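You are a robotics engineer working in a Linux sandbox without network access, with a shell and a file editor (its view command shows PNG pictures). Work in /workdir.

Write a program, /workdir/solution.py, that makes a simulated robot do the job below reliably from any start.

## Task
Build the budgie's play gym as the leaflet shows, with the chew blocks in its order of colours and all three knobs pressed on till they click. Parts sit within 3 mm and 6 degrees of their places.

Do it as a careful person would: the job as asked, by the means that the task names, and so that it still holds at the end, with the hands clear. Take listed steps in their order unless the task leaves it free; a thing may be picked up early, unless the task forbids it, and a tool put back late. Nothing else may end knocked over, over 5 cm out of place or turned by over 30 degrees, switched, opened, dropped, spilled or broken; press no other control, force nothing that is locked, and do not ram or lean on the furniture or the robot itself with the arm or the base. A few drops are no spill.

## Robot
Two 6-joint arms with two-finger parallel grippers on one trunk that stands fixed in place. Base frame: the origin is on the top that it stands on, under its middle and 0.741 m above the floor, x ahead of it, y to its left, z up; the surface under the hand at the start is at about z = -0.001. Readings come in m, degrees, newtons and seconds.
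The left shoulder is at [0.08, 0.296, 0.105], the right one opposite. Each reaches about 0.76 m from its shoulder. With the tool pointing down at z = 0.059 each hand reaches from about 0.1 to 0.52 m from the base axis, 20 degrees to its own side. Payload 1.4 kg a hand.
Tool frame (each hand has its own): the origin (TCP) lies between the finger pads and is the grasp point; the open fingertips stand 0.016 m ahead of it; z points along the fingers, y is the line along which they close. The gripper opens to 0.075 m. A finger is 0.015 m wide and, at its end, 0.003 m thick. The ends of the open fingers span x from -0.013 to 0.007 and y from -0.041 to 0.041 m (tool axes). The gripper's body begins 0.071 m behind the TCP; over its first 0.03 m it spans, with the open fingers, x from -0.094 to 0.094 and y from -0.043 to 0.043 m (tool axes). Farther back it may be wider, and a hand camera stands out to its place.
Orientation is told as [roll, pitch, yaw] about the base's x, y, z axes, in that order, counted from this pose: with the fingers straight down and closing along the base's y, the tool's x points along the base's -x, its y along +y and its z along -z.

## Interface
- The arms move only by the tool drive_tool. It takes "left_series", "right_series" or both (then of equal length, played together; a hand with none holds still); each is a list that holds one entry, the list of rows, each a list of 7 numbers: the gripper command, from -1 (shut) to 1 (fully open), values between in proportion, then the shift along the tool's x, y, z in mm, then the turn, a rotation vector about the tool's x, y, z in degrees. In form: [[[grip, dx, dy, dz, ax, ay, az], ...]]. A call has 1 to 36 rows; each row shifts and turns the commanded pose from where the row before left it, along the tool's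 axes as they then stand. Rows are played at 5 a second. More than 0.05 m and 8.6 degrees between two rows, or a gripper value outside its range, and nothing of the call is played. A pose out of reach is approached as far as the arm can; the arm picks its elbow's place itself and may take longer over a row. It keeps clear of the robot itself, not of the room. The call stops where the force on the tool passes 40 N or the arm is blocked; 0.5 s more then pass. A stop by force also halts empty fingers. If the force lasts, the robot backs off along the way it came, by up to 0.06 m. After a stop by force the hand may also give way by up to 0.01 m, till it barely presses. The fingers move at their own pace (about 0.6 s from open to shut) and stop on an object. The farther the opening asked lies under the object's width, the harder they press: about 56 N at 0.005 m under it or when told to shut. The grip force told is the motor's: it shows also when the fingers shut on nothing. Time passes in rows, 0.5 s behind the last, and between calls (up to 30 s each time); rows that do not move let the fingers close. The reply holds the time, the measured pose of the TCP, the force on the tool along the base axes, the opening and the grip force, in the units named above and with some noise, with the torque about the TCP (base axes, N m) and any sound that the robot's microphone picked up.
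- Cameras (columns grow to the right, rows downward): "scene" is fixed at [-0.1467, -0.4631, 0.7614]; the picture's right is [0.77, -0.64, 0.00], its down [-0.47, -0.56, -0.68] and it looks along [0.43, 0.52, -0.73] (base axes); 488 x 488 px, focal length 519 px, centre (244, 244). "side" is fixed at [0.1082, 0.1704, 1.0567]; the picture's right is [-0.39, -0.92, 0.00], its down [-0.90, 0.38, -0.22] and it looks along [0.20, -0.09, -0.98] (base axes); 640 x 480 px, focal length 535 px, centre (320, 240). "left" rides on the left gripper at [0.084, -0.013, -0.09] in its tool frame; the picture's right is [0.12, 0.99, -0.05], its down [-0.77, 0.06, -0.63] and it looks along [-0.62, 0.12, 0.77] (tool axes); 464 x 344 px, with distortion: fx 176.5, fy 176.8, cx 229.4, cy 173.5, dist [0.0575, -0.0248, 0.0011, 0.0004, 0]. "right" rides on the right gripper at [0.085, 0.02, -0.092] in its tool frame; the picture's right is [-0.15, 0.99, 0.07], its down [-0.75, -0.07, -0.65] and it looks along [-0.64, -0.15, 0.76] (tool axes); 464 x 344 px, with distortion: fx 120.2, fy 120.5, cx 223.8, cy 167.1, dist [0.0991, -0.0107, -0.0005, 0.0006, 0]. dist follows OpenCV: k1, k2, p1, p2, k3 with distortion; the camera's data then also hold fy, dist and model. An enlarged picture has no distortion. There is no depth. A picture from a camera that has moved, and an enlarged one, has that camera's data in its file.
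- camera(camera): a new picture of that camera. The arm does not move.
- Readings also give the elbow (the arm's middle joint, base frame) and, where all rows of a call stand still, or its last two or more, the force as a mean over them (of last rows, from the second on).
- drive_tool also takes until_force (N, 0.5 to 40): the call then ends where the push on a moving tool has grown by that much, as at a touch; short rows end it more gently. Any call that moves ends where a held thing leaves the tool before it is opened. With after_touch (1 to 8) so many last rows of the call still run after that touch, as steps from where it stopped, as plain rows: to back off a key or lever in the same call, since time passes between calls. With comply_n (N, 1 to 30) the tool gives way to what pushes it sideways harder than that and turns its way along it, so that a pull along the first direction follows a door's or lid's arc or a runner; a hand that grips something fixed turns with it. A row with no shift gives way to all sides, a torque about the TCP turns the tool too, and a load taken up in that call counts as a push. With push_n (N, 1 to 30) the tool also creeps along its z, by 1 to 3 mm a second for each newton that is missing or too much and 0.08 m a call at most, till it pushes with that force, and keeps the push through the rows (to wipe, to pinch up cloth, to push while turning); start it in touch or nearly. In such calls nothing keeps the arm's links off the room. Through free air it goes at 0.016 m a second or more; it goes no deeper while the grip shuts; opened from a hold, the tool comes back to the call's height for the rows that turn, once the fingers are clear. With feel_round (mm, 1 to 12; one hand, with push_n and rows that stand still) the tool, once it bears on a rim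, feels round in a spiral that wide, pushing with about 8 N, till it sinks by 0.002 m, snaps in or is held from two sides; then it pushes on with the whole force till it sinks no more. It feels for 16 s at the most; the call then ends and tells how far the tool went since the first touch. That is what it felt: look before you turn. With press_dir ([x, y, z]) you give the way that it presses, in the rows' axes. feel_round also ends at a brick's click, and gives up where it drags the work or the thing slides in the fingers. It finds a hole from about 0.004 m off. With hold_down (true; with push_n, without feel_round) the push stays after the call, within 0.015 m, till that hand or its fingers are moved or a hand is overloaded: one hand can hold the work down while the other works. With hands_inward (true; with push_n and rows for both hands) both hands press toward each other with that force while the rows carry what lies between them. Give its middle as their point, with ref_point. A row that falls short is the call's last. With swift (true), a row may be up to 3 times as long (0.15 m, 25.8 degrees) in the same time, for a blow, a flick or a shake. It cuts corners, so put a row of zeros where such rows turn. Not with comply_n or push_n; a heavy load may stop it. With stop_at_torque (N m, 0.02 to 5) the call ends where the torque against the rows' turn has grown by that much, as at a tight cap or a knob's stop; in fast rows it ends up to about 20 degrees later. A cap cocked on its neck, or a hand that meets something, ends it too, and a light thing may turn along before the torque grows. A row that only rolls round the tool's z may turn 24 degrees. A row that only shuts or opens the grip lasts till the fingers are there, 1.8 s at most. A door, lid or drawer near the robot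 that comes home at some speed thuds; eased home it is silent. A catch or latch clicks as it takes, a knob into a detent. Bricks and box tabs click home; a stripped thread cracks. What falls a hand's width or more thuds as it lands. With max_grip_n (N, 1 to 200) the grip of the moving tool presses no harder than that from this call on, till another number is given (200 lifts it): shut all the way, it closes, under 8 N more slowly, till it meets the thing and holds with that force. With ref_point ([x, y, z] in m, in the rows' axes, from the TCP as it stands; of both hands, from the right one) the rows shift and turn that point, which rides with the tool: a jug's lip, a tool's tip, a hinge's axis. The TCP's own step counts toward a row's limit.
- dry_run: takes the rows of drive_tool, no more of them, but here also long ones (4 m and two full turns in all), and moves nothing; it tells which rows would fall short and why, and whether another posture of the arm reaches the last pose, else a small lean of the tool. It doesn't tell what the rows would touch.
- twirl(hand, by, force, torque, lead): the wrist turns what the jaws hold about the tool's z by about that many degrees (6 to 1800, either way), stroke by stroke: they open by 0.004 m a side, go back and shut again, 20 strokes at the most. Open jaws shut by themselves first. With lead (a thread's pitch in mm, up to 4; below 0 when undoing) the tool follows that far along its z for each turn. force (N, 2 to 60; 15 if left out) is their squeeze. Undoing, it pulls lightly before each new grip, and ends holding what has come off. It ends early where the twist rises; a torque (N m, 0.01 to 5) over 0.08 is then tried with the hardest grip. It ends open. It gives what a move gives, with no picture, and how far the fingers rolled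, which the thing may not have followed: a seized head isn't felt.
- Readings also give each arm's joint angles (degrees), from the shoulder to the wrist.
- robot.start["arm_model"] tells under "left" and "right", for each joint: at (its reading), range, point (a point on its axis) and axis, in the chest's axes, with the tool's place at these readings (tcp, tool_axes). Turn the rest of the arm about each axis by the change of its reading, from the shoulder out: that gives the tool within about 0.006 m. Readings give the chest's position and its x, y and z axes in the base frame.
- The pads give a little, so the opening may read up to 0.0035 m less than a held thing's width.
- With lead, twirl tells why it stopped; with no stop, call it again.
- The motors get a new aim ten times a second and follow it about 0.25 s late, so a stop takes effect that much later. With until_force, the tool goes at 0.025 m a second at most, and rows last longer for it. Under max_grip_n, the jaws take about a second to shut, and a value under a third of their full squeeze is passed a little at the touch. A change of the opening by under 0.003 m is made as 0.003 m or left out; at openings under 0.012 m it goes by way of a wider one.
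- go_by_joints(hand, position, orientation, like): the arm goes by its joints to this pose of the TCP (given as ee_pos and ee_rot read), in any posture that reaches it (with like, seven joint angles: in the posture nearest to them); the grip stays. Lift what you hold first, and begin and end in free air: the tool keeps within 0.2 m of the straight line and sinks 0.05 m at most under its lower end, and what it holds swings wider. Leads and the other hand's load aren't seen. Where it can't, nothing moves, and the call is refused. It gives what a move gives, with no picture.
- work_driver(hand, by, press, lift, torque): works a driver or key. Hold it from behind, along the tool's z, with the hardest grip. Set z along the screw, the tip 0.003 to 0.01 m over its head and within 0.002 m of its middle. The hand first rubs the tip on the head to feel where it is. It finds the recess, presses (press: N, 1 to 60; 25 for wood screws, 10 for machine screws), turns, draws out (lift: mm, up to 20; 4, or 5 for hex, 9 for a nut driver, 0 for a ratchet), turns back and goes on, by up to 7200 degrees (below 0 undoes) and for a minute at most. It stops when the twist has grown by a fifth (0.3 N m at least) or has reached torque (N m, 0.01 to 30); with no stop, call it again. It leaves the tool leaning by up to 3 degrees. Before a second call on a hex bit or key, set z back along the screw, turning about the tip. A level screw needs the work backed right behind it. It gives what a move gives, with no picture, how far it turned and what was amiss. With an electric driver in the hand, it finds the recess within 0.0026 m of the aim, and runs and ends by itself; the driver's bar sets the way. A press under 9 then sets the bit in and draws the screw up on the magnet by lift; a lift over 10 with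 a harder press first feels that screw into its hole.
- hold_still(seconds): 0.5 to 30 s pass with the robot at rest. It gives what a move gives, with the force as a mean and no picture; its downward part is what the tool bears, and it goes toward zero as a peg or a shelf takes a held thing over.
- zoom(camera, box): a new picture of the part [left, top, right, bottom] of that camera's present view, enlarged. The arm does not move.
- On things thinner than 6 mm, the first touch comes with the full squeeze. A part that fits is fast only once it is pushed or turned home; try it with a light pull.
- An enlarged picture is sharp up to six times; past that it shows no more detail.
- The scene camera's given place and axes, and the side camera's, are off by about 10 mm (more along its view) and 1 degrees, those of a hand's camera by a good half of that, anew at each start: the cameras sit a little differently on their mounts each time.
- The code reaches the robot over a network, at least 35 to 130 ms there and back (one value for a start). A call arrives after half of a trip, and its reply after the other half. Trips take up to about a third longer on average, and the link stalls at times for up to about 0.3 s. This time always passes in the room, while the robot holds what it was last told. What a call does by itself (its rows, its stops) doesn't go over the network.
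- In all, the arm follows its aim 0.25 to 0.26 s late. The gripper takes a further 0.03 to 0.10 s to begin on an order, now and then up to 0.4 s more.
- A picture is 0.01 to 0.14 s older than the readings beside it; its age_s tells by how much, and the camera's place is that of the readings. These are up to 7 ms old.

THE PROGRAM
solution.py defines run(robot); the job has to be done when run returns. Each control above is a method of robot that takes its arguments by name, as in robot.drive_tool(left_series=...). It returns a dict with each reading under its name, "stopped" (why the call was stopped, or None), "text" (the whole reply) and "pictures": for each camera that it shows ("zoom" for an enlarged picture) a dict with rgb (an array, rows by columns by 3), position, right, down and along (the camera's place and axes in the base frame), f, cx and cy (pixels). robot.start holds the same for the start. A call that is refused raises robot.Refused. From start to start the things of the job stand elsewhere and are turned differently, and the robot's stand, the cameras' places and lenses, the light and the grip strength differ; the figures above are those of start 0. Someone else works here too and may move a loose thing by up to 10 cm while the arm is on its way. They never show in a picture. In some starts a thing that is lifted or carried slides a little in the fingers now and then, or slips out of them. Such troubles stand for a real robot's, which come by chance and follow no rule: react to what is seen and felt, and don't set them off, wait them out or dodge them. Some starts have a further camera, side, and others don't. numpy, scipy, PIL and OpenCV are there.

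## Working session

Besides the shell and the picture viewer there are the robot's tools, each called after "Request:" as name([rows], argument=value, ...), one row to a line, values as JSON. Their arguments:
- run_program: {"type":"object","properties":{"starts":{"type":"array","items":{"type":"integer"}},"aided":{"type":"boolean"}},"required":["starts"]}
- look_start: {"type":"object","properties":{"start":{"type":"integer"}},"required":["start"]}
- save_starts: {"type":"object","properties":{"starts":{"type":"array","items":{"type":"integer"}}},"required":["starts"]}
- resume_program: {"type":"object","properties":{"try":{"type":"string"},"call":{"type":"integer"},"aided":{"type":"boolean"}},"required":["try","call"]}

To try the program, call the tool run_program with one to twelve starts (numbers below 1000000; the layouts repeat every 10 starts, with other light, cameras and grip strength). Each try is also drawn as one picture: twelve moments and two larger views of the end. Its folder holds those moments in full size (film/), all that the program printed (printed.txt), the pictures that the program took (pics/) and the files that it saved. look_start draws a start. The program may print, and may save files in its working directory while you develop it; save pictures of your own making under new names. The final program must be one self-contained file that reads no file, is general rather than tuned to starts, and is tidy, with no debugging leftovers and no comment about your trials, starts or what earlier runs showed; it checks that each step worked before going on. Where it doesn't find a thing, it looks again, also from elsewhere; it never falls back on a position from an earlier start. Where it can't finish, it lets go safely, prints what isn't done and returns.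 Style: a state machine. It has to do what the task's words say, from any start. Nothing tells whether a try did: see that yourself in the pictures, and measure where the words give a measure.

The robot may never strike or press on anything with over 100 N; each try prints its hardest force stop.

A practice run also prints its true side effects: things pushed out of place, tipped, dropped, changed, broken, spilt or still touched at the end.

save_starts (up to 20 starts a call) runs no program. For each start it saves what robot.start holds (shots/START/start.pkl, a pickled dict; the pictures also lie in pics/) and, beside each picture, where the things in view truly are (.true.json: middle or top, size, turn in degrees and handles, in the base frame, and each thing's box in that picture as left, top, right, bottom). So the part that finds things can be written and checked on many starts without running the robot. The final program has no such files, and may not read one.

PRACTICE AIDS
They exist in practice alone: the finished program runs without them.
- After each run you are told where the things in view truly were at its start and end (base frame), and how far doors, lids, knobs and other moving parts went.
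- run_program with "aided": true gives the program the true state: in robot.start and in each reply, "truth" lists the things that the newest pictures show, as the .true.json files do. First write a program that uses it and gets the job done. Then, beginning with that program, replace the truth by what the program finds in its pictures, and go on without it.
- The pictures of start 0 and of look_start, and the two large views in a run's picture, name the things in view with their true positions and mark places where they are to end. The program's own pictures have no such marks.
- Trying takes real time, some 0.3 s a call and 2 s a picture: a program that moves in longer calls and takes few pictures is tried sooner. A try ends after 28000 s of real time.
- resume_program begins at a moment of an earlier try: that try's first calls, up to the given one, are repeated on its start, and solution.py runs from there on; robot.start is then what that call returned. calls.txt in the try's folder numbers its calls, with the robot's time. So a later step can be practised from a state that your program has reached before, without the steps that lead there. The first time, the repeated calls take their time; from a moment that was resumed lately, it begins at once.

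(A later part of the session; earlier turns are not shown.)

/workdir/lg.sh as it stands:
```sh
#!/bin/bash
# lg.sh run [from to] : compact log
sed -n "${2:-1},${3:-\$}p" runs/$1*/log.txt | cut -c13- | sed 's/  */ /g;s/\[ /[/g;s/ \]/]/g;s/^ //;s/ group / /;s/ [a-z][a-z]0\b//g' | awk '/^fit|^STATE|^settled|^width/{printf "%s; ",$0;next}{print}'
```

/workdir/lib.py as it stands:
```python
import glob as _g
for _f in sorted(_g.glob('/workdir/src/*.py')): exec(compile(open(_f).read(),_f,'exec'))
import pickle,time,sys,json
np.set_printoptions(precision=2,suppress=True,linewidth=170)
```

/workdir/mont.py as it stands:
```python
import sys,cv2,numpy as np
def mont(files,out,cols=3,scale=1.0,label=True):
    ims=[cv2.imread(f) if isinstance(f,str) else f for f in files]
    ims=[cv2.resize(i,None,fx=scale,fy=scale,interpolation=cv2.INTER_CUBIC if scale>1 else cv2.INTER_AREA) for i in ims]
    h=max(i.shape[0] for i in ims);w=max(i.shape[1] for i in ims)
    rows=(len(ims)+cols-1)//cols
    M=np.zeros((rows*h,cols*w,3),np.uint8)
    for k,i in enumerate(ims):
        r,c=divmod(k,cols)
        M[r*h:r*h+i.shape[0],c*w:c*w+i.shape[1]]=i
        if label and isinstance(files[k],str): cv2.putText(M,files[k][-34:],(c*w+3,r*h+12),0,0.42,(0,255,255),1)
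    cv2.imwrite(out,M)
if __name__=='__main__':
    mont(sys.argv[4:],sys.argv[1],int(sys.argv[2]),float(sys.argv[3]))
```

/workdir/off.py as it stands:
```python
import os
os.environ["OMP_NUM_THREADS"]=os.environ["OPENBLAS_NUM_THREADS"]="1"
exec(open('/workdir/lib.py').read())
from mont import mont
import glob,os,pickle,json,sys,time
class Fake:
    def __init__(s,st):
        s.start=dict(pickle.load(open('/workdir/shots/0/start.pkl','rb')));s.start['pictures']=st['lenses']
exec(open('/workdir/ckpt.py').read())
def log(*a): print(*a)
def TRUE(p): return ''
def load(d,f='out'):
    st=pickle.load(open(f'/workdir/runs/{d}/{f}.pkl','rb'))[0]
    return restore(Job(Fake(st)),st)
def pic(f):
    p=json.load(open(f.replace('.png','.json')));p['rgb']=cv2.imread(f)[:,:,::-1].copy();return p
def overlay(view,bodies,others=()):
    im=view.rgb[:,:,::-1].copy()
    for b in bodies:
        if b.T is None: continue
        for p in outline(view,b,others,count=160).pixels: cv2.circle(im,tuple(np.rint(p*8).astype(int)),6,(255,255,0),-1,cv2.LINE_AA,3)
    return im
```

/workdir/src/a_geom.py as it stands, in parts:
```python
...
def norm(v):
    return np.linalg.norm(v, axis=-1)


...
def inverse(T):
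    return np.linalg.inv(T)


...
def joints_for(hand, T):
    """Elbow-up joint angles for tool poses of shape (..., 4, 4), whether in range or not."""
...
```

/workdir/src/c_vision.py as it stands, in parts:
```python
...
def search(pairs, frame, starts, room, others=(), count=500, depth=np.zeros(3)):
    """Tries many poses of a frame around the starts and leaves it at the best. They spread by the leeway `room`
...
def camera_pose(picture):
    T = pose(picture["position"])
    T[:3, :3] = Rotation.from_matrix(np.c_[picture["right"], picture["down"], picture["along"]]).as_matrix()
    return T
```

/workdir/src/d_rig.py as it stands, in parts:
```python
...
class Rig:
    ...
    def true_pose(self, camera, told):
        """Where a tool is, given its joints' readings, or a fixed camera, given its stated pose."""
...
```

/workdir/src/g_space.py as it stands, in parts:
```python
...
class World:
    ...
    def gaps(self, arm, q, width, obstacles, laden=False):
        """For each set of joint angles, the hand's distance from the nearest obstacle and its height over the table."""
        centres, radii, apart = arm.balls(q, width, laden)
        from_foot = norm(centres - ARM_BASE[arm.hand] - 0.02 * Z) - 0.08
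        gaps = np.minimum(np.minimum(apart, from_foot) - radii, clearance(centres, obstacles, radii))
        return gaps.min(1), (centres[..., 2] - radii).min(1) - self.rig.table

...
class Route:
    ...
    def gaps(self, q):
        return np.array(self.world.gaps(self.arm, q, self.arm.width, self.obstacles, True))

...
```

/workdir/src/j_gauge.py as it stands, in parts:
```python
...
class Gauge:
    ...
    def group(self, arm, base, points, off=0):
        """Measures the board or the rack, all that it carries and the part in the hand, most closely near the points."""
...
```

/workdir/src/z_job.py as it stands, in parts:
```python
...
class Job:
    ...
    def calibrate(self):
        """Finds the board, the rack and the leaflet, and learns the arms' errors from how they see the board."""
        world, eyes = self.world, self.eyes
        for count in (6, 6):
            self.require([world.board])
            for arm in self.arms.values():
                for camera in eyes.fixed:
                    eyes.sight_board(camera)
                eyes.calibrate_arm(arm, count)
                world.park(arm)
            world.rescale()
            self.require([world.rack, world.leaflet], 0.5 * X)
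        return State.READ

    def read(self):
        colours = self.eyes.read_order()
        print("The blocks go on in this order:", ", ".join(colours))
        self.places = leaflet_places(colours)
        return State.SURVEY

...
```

View /workdir/v/a.png

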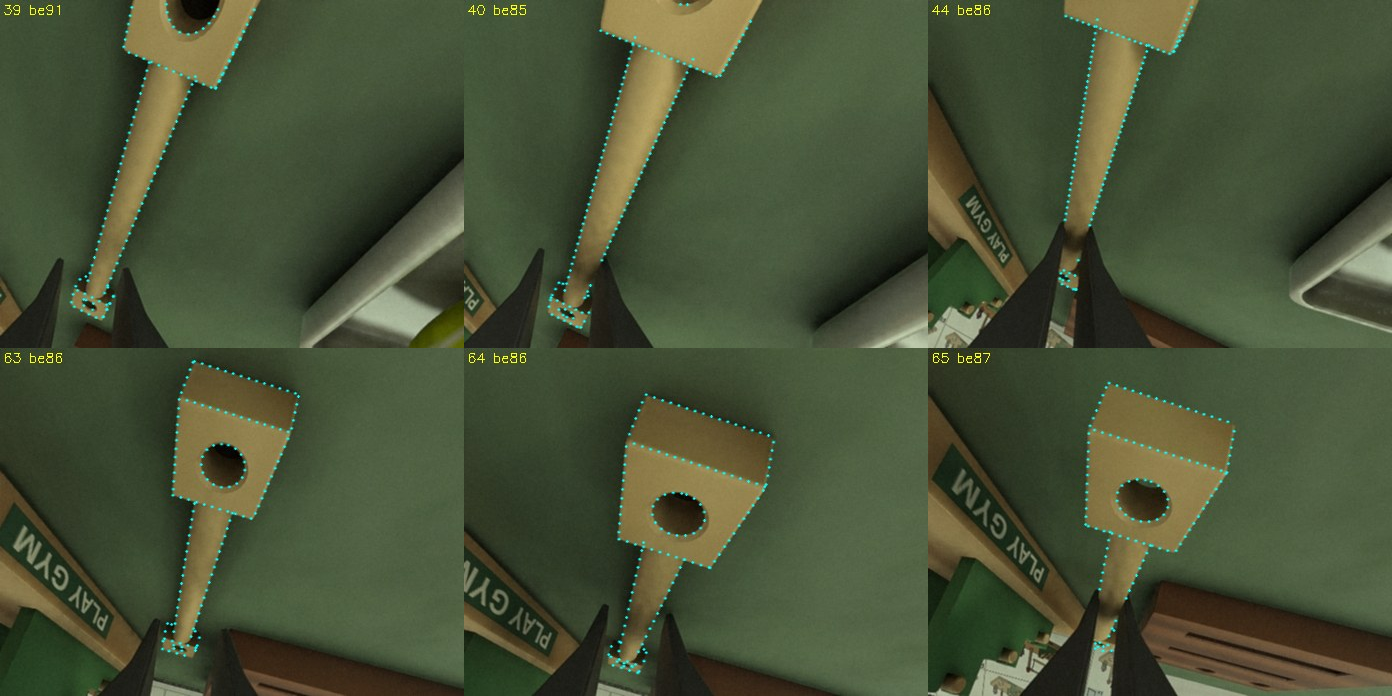

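```bash
cd /workdir && ls runs/027_start140/pics | sed -n 1,400p | grep -i "json" | grep "73[0-9]\|74[01]\|75[0-9]" | head -20; grep -n "JOINT_LOW\|def joint_room" -A2 src/a_geom.py | head -30; cat src/d_rig.py
```

```text
126:JOINT_LOW = np.array([-140, -88, 20, -88, -88, -118]) * DEG
127-JOINT_HIGH = np.array([140, 118, 175, 88, 88, 118]) * DEG
128-STIFFNESS = np.array([80, 80, 80, 10, 10, 10])
--
183:def joint_room(q):
184-    """How far the tightest joint is from the end of its range; negative if beyond."""
185:    return np.minimum(q - JOINT_LOW, JOINT_HIGH - q).min(-1)
186-
187-


# ---------------------------------------------------------------- calibration

FIXED_CAMERAS = ("scene", "side")
ARM_ERRORS = np.r_[spread(3, 0.4), spread(1.5, 0.3), np.full(6, 2 * DEG), np.array([0.1, 0.1, 0.1, 1, 1.5, 1]) * DEG,
                   np.array([0.1, 0.1, 0.1, 0.3, 0.5, 0.3]) * DEG]


class Rig:
    """The errors of the arms' readings and of the cameras' places, the table's height and the kit's size,
    as far as sightings of the board tell them."""

    SPREADS = {"left": ARM_ERRORS, "right": ARM_ERRORS, "scene": spread([10, 10, 20], 1), "side": spread([10, 10, 20], 1),
               "stand": [DEG, DEG], "scale": [0.05], "board": [1, 1, 0.008, 10]}

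    def __init__(self):
        self.known = {name: np.zeros(len(values)) for name, values in self.SPREADS.items()}
        self.sightings = {}

    @property
    def scale(self):
        return 1 + self.known["scale"][0]

    @property
    def table(self):
        return self.known["board"][2] - 0.003

    @property
    def board(self):
        x, y, _, yaw = self.known["board"]
        return pose((x, y, self.table), yaw * Z)

    def true_pose(self, camera, told):
        """Where a tool is, given its joints' readings, or a fixed camera, given its stated pose."""
        errors = self.known[camera].reshape(-1, 6)
        if camera in FIXED_CAMERAS:
            return told @ pose(*errors.reshape(2, 3))
        foot, tool, zero, bend, play = errors
        load = weight_torques(camera, told)
        joints = told + zero + bend * load + play * np.tanh(load / 0.03)
        stand = pose(foot[:3], foot[3:] + np.r_[self.known["stand"], 0])
        return stand @ tool_pose(camera, joints) @ pose(tool[:3], tool[3:])

    def readings(self, hand, q, rounds=3):
        """What the joints read when they truly stand at q."""
        told = q
        for _ in range(rounds):
            told = told + wrap(q - joints_for(hand, self.true_pose(hand, told)))
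        return told

    def add(self, camera, told, frame, board, covariance, scale, eye):
        """Notes that a board of that scale lay at `board` as seen from the tool or fixed camera at `frame`,
        whose lens sits at `eye`, and fits all errors anew."""
        if not self.sightings:
            self.known["board"] = np.r_[board[:2, 3], 0, np.arctan2(board[1, 0], board[0, 0])]
        seen = inverse(frame) @ board
        weight = inverse(np.linalg.cholesky(covariance + leeway(0.5, 0.12) ** 2))
        self.sightings.setdefault(camera, []).append((told, seen, weight, scale, eye))
        self.solve()

    def solve(self):
        spreads = np.concatenate(list(self.SPREADS.values()))
        cuts = np.cumsum([len(values) for values in self.SPREADS.values()])[:-1]
        stacks = {camera: [np.array(column) for column in zip(*rows)] for camera, rows in self.sightings.items()}

        def misses(x):
            self.known = dict(zip(self.SPREADS, np.split(x * spreads, cuts)))
            parts = [x]
            for camera, (told, seen, weight, scale, eye) in stacks.items():
                seen = seen.copy()
                seen[:, :3, 3] = eye + (seen[:, :3, 3] - eye) * (self.scale / scale)[:, None]
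                miss = twist(seen @ inverse(self.board) @ self.true_pose(camera, told))
                miss = np.einsum("nij,nj->ni", weight, miss)
                parts.append((miss / (1 + (miss ** 2).sum(1, keepdims=True) / 25) ** 0.3).ravel())
            return np.concatenate(parts)

        start = np.concatenate(list(self.known.values())) / spreads
        misses(least_squares(misses, start, x_scale="jac", max_nfev=4).x)
```

```bash
cd /workdir && ls runs/027_start140/pics | head -5; ls runs/027_start140/pics | wc -l; sed -n 118,209p src/a_geom.py; python3 -c "
import pickle
s=pickle.load(open('shots/0/start.pkl','rb'))
print([ (j['at'],j['range']) for j in s['arm_model']['left']['joints']] if 'joints' in s['arm_model']['left'] else s['arm_model']['left'])"
```

```text
1001_zoom.json
1001_zoom.png
1002_zoom.json
1002_zoom.png
1003_zoom.json
784
    return (angle + np.pi) % (2 * np.pi) - np.pi


# ---------------------------------------------------------------- arm kinematics

ARM_BASE = {"left": np.array([0.06, 0.3, 0.105]), "right": np.array([0.06, -0.3, 0.105])}
SHOULDER, UPPER_ARM, FOREARM, FOREARM_BEND, WRIST = 0.02, 0.264, 0.25224, -0.24017, 0.074
TCP_FROM_WRIST = np.array([0.044, 0.0, 0.1663])
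JOINT_LOW = np.array([-140, -88, 20, -88, -88, -118]) * DEG
JOINT_HIGH = np.array([140, 118, 175, 88, 88, 118]) * DEG
STIFFNESS = np.array([80, 80, 80, 10, 10, 10])
LINK_MASSES = (1.2, 0.9, 0.45, 0.4, 0.65)


def axis_turns(axis, angles):
    """Rotation matrices about a coordinate axis, one for each angle."""
    i, j = (axis + 1) % 3, (axis + 2) % 3
    R = np.zeros(np.shape(angles) + (3, 3))
    R[..., axis, axis] = 1
    R[..., i, i] = R[..., j, j] = np.cos(angles)
    R[..., j, i] = np.sin(angles)
    R[..., i, j] = -np.sin(angles)
    return R


def arm_chain(hand, q):
    """Tool pose, joint points and joint axes for joint angles of shape (..., 6)."""
    q = np.asarray(q, float)
    heading = axis_turns(2, q[..., 0])
    outward, across, up = heading[..., 0], heading[..., 1], heading[..., 2]
    lean = np.cumsum(q[..., 1:4], axis=-1)
    points = [ARM_BASE[hand] + 0 * up, ARM_BASE[hand] + SHOULDER * outward]
    for k, (length, bend) in enumerate(((UPPER_ARM, 0), (FOREARM, FOREARM_BEND), (WRIST, 0))):
        angle = lean[..., k, None] + bend
        points.append(points[-1] + length * (np.sin(angle) * outward + np.cos(angle) * up))
    pitched = heading @ axis_turns(1, lean[..., 2])
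    T = np.zeros(q.shape[:-1] + (4, 4))
    T[..., :3, :3] = pitched @ axis_turns(0, q[..., 4]) @ axis_turns(2, q[..., 5])
    T[..., :3, 3] = points[-1] + T[..., :3, :3] @ TCP_FROM_WRIST
    T[..., 3, 3] = 1
    axes = [up, across, across, across, pitched[..., 0], T[..., :3, 2]]
    return T, np.stack(points + points[-1:], -2), np.stack(axes, -2)


def tool_pose(hand, q):
    return arm_chain(hand, q)[0]


def joints_for(hand, T):
    """Elbow-up joint angles for tool poses of shape (..., 4, 4), whether in range or not."""
    R = T[..., :3, :3]
    wrist = T[..., :3, 3] - R @ TCP_FROM_WRIST - ARM_BASE[hand]
    heading = np.arctan2(wrist[..., 1], wrist[..., 0])
    M = axis_turns(2, -heading) @ R
    pitch = np.arctan2(-M[..., 0, 2], -M[..., 2, 2]) + np.pi
    out = np.hypot(wrist[..., 0], wrist[..., 1]) - SHOULDER - WRIST * np.sin(pitch)
    up = wrist[..., 2] - WRIST * np.cos(pitch)
    cosine = (out ** 2 + up ** 2 - UPPER_ARM ** 2 - FOREARM ** 2) / (2 * UPPER_ARM * FOREARM)
    bend = np.arccos(np.clip(cosine, -1, 1))
    shoulder = np.arctan2(out, up) - np.arctan2(FOREARM * np.sin(bend), UPPER_ARM + FOREARM * np.cos(bend))
    elbow = bend - FOREARM_BEND
    return np.stack([heading, shoulder, elbow, wrap(pitch - shoulder - elbow),
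                     -np.arcsin(np.clip(M[..., 1, 2], -1, 1)), np.arctan2(M[..., 1, 0], M[..., 1, 1])], -1)


def joint_room(q):
    """How far the tightest joint is from the end of its range; negative if beyond."""
    return np.minimum(q - JOINT_LOW, JOINT_HIGH - q).min(-1)


def joint_torques(points, axes, where, force):
    """The torque that a force at a point on the hand puts on each joint."""
    return (axes * np.cross(where[..., None, :] - points, force)).sum(-1)


def leaning_on(hand, q, point, force):
    """The change of the commanded joints that makes a resting hand press with a force at a point."""
    _, points, axes = arm_chain(hand, q)
    return joint_torques(points, axes, point, force) / STIFFNESS


def jacobian(hand, q, point):
    """How a point on the hand shifts and turns (rows) as each joint turns (columns)."""
    _, points, axes = arm_chain(hand, q)
    return np.c_[np.cross(axes, point - points), axes].T


def weight_torques(hand, q):
    T, points, axes = arm_chain(hand, q)
    middles = [points[..., k:k + 2, :].mean(-2) for k in range(1, 5)] + [(T @ [-0.03, 0, -0.08, 1])[..., :3]]
    return sum(joint_torques(points, axes, middle, -9.81 * mass * Z) * (np.arange(6) <= link + 1)
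               for link, (middle, mass) in enumerate(zip(middles, LINK_MASSES)))
{'at': [11.8, 25.6, 0.0, 68.67, 86.49, 89.22, 11.2], 'range': [[-148.0, 173.0], [-88.0, 118.0], [0.0, 0.0], [2.0, 175.0], [-88.0, 88.0], [2.0, 178.0], [-118.0, 118.0]], 'point': [[0.06, 0.3, -0.0409], [0.0796, 0.2959, 0.0], [0.0796, 0.2959, 0.0], [0.1912, 0.2726, 0.2381], [0.4348, 0.2217, 0.2797], [0.4725, 0.2138, 0.2052], [0.4333, 0.2215, 0.1704]], 'axis': [[0.0, 0.0, -1.0], [0.2045, 0.9789, 0.0], [0.0, 0.0, 0.0], [0.2045, 0.9789, 0.0], [0.2045, 0.9789, 0.0], [0.9788, -0.2045, -0.0132], [0.0157, 0.0106, 0.9998]], 'slides': [False, False, False, False, False, False, False], 'tcp': [0.3872, 0.2206, 0.0401], 'tool_axes': [[-0.9998, 0.0104, 0.0156], [0.0103, 0.9999, -0.0107], [-0.0157, -0.0106, -0.9998]]}
```

```bash
cd /workdir && cat > /tmp/q.py <<'E'
exec(open('/workdir/off.py').read())
np.set_printoptions(precision=1,suppress=True,linewidth=150)
job=load('027_start140','ck731');arm=job.arms['left']
fs=sorted(glob.glob('runs/027_start140/pics/*.json'),key=lambda f:int(f.split('/')[-1].split('_')[0]))
for f in fs:
    n=int(f.split('/')[-1].split('_')[0])
    if 170<=n<=205 :
        p=json.load(open(f))
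        if norm(np.array(p['position'])-[.2,.3,.1])<.4:
            q=joints_for('left',camera_pose(p)@inverse(arm.told_mount));T=job.rig.true_pose('left',q);print(n+559,q/DEG,joints_for('left',T)/DEG,T[:3,3]*1e3, np.array(job.world.gaps(arm,joints_for('left',T)[None],.026,[]))[:,0]*1e3)
E
python3 /tmp/q.py
```

```text
(no output)
```

```bash
cd /workdir && sed -i 's/170<=n<=205/728<=n<=765/;s/n+559/n/' /tmp/q.py && python3 /tmp/q.py
```

```text
729 [20.2 18.  84.8 41.8 -1.  -5.5] [18.8 16.1 86.2 37.9 -1.7 -2.3] [499.3 453.3 152.2] [ 40.  136.3]
730 [20.2 18.  84.8 41.8 -1.  -5.5] [18.8 16.1 86.2 37.9 -1.7 -2.3] [499.3 453.3 152.2] [ 40.  136.3]
734 [20.2 19.3 76.1 49.7 -1.4 -6.1] [18.9 17.4 77.4 45.8 -2.1 -2.9] [500.3 454.7 182. ] [ 40. 166.]
736 [-38.8 -16.1 109.6  50.8   1.8  -4. ] [-41.9 -17.6 109.8  47.8  -0.7  -1.8] [289.8  94.6 195.1] [ 40.  179.1]
737 [-38.8 -16.  109.6  50.8   1.8  -4.1] [-41.9 -17.6 109.8  47.8  -0.7  -1.8] [289.8  94.5 195.1] [ 40.  179.1]
738 [-38.8 -16.  109.6  50.8   1.8  -4.1] [-41.9 -17.6 109.8  47.8  -0.7  -1.8] [289.8  94.5 195.1] [ 40.  179.1]
741 [-39.1 -17.1 114.3  46.8   1.8  -3.9] [-42.3 -18.7 114.5  43.8  -0.8  -1.6] [288.   93.8 178.9] [ 40. 163.]
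742 [-39.1 -17.1 114.3  46.8   1.8  -3.9] [-42.3 -18.8 114.5  43.8  -0.8  -1.6] [288.   93.9 178.9] [ 40. 163.]
748 [-39.2 -17.4 114.4  46.4   1.4  -3.9] [-42.3 -19.  114.6  43.4  -1.2  -1.6] [289.2  94.1 180.3] [ 40.  164.4]
749 [-39.2 -17.4 114.4  46.4   1.4  -3.9] [-42.3 -19.  114.6  43.4  -1.2  -1.6] [289.2  94.1 180.3] [ 40.  164.4]
755 [-39.3 -17.4 114.4  46.7   1.2  -4.1] [-42.5 -19.  114.6  43.7  -1.3  -1.8] [288.1  94.3 179.5] [ 40.  163.7]
756 [-39.3 -17.4 114.4  46.7   1.2  -4.1] [-42.5 -19.  114.6  43.7  -1.3  -1.8] [288.1  94.3 179.5] [ 40.  163.7]
761 [-38.7 -17.  114.1  46.7   1.7  -3.8] [-41.8 -18.6 114.3  43.7  -0.8  -1.5] [290.4  95.2 179.5] [ 40.  163.6]
762 [-38.7 -17.  114.1  46.7   1.7  -3.8] [-41.8 -18.6 114.3  43.7  -0.8  -1.5] [290.4  95.3 179.5] [ 40.  163.6]
```

```bash
cd /workdir && sed -i 's/728<=n<=765/765<=n<=850/' /tmp/q.py && python3 /tmp/q.py | awk '{print}' | head -14
```

```text
770 [-38.6 -16.9 119.2  41.9   1.6  -4.3] [-41.6 -18.7 119.5  38.9  -0.9  -1.9] [291.7  95.5 156.2] [ 40.  140.3]
771 [-38.6 -16.9 119.2  41.9   1.6  -4.3] [-41.7 -18.7 119.5  38.9  -0.9  -1.9] [291.7  95.3 156.3] [ 40.  140.3]
775 [-37.9 -22.9 109.   57.9   2.1  -3.6] [-41.3 -24.4 108.9  55.   -0.6  -1.5] [264.4 121.1 217. ] [ 40. 201.]
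776 [-37.9 -22.9 109.   57.9   2.1  -3.6] [-41.3 -24.4 108.9  55.   -0.6  -1.5] [264.4 121.1 217. ] [ 40. 201.]
784 [ 33.7  -8.2 134.   58.3  29.2  35. ] [ 33.3  -9.9 134.2  55.7  28.2  39.6] [237.3 351.9  42.6] [10.8 21.6]
786 [ 30.4  -6.1 136.7  51.9  28.7  32.4] [ 29.9  -8.  137.1  49.2  27.7  36.8] [245.3 344.2  24. ] [15.7  3.1]
792 [ 29.8  -8.7 133.5  58.8  28.2  31.7] [ 29.3 -10.4 133.8  56.   27.2  36.2] [240.2 340.3  46. ] [ 5.6 25. ]
803 [ 16.3 -19.9 142.1  37.1  21.8  17. ] [ 15.4 -22.5 142.5  35.   21.   20.8] [287.2 316.   48.2] [19.9 29.6]
805 [ 14.2 -14.6 144.7  29.8  21.2  14.5] [ 13.2 -17.3 145.3  27.6  20.3  18.2] [294.5 309.1  22.4] [32.6  3.6]
811 [ 13.5 -17.9 139.4  36.5  20.8  14.8] [ 12.5 -20.4 139.9  34.2  20.   18.4] [301.3 308.5  54.8] [30.2 36.3]
813 [-32.1   5.6  75.1  75.1  -9.  -41.5] [-35.    4.2  75.6  71.9 -11.4 -39.2] [353.9 101.2 241.2] [ 40.  222.4]
814 [-32.1   5.8  74.9  75.3  -9.  -41.5] [-34.9   4.4  75.4  72.1 -11.4 -39.1] [354.1 101.2 241. ] [ 40.  222.3]
815 [-32.1   5.8  74.9  75.3  -9.  -41.5] [-34.9   4.4  75.4  72.1 -11.4 -39.1] [354.1 101.2 241. ] [ 40.  222.3]
818 [-32.7   2.7  80.9  70.1 -10.9 -41.8] [-35.6   1.3  81.4  66.8 -13.4 -39.5] [355.2 102.6 234. ] [ 40.  215.3]
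```

```bash
cd /workdir && cat > settled.py <<'E'
import glob,re,sys,numpy as np
rows={}
for f in sorted(glob.glob('runs/%s_*/log.txt'%sys.argv[1])):
    L=open(f).read().split('\n')
    for i,l in enumerate(L):
        if 'PLACE' in l: nm=re.search(r'PLACE (.*) (left|right)',l).group(1)
        if 'settled' in l:
            v=np.array(re.search(r'\[(.*)\]',l).group(1).split(),float)
            h=[x for x in L[i:i+9] if ' hold [' in x]
            h=np.array(re.search(r'\[(.*)\]',h[0]).group(1).split(),float) if h else np.full(6,np.nan)
            rows.setdefault(nm,[]).append(np.r_[v[:3],h])
            if np.abs(v[:3]).max()>3.5: print(f[5:17],l[:4],nm,v[:3],h)
np.set_printoptions(precision=1,suppress=True,linewidth=150)
for k,v in rows.items(): print(k,len(v),np.nanmean(v,0),np.nanstd(v,0))
E
python3 settled.py 025; sed -n 1,117p src/a_geom.py | grep -A1 "^def " | grep -v "^--" | cut -c1-170
```

```text
025_start140  272 rung [ 2.27  1.77 -5.03] [-2.03 -0.07  1.97  0.02 -0.03  0.  ]
025_start142  281 rung [ 2.54  2.43 -6.13] [-2.59 -0.19  1.6   0.11  0.39  0.13]
025_start142  314 rung [ 1.64 -1.73 -3.74] [-1.03 -0.21  1.86  0.01 -0.05 -0.15]
ladder side 16 [ 0.1 -0.5 -0.1  0.1  0.   0.3 -0.  -0.3  0.1] [1.2 1.1 0.7 2.  0.  2.2 0.3 1.9 0.1]
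rung 21 [ 0.5 -0.2 -1.2 -0.6 -0.   0.3 -0.   0.  -0. ] [1.3 1.5 1.6 1.3 0.1 0.7 0.  0.2 0.1]
chew post 7 [-0.5  0.5 -0.2  0.4  0.1 -0.1  0.   0.1 -0. ] [1.4 0.8 1.5 1.2 0.1 1.2 0.2 0.2 0.2]
cup 6 [-0.1 -0.2  0.1 -0.4  0.  -0.7 -0.  -0.1  0. ] [0.7 1.7 0.8 0.6 0.  0.8 0.1 0.2 0. ]
block 18 [ 0.3  0.4  0.2 -0.1  0.1 -0.8  0.   0.6  0. ] [1.  0.6 0.6 0.8 0.1 0.6 0.1 0.7 0.1]
purple knob 4 [-0.7  0.1 -0.8  1.2 -0.   0.2  0.  -0.3  0. ] [0.1 0.6 0.2 0.1 0.1 0.1 0.  0.3 0. ]
def norm(v):
    return np.linalg.norm(v, axis=-1)
def unit(v):
    v = np.asarray(v, float)
def pose(shift=(0, 0, 0), turn=(0, 0, 0)):
    """4 x 4 pose from a position and a rotation vector."""
def nudges(twists):
    """Poses from an array of (shift, rotation vector) rows."""
def spin(axis, angle):
    return pose(turn=np.asarray(axis) * angle)
def turns(axis, count):
    """Evenly spaced turns about an axis."""
def products(firsts, seconds):
    return (np.asarray(firsts)[:, None] @ seconds).reshape(-1, 4, 4)
def inverse(T):
    return np.linalg.inv(T)
def apply(T, points):
    """Points moved by one pose, or by each of a stack of poses."""
def rotvec(T):
    return Rotation.from_matrix(T[..., :3, :3]).as_rotvec()
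def twist(T):
    return np.concatenate([T[..., :3, 3], rotvec(T)], -1)
def between(start, end, shares):
    """Poses on the straight way from one pose to another."""
def frame_from(origin, y, z):
    T = pose(origin)
def adjoint(T):
    """Carries a small motion, told in the frame T, over to the frame that T is told in."""
def spread(shift_mm, turn_deg):
    """Six standard deviations of a pose; each argument is one number or three."""
def leeway(shift_mm, turn_deg, about=np.eye(4)):
    """How a frame may be off: a spread along the axes of `about`, as a matrix in the frame's own axes."""
def shifted(T, shift):
    return pose(shift) @ T
def levelled(T, z):
    return pose((*T[:2, 3], z), np.arctan2(T[1, 0], T[0, 0]) * Z)
def offset(T, goal, point=np.zeros(3)):
    """How a pose is off its goal, along the base axes: the shift of one of its points, and the turn."""
def wrap(angle):
```

```bash
cd /workdir && for s in 143 145 148; do ./lg.sh 025_start$s | head -1 | tr ';' '\n' | grep sight_board | head -16 | tr '\n' ' ' | sed 's/sight_board//g;s/fit//g'; echo; done
```

```text
  6  bo93   7  bo54   8  bo94   9  bo94   10  bo94   11  bo96   12  bo96   13  bo94   14  bo93   15  bo93   16  bo94   17  bo96   18  bo93   19  bo93   46  bo92   47  bo94 
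  11  bo84   12  bo45   13  bo95   14  bo91   15  bo92   16  bo93   17  bo84   18  bo66   19  bo95   20  bo94   21  bo86   22  bo90   23  bo91   24  bo92   38  bo67   39  bo92 
  14  bo87   15  bo92   16  bo94   17  bo96   18  bo95   19  bo91   20  bo89   21  bo82   22  bo93   23  bo88   24  bo93   25  bo83   26  bo94   27  bo92   33  bo85   34  bo94 
```

```bash
cd /workdir && python3 -c "
from mont import mont
mont(['runs/025_start143/fits/0006_0.jpg','runs/025_start145/fits/0018_0.jpg','runs/025_start148/fits/0021_0.jpg'],'v/a.png',3,0.8,False)"; grep -n "POLE" src/b_shapes.py
```

```text
225:POLE = Shape([turned_piece([(53, -10), (45, 55), (33, 70), (33, 105), (0, 105)], [(0, 3)]), rod_piece((0, 0, 100), (-250, 0, 850), 18)])
```

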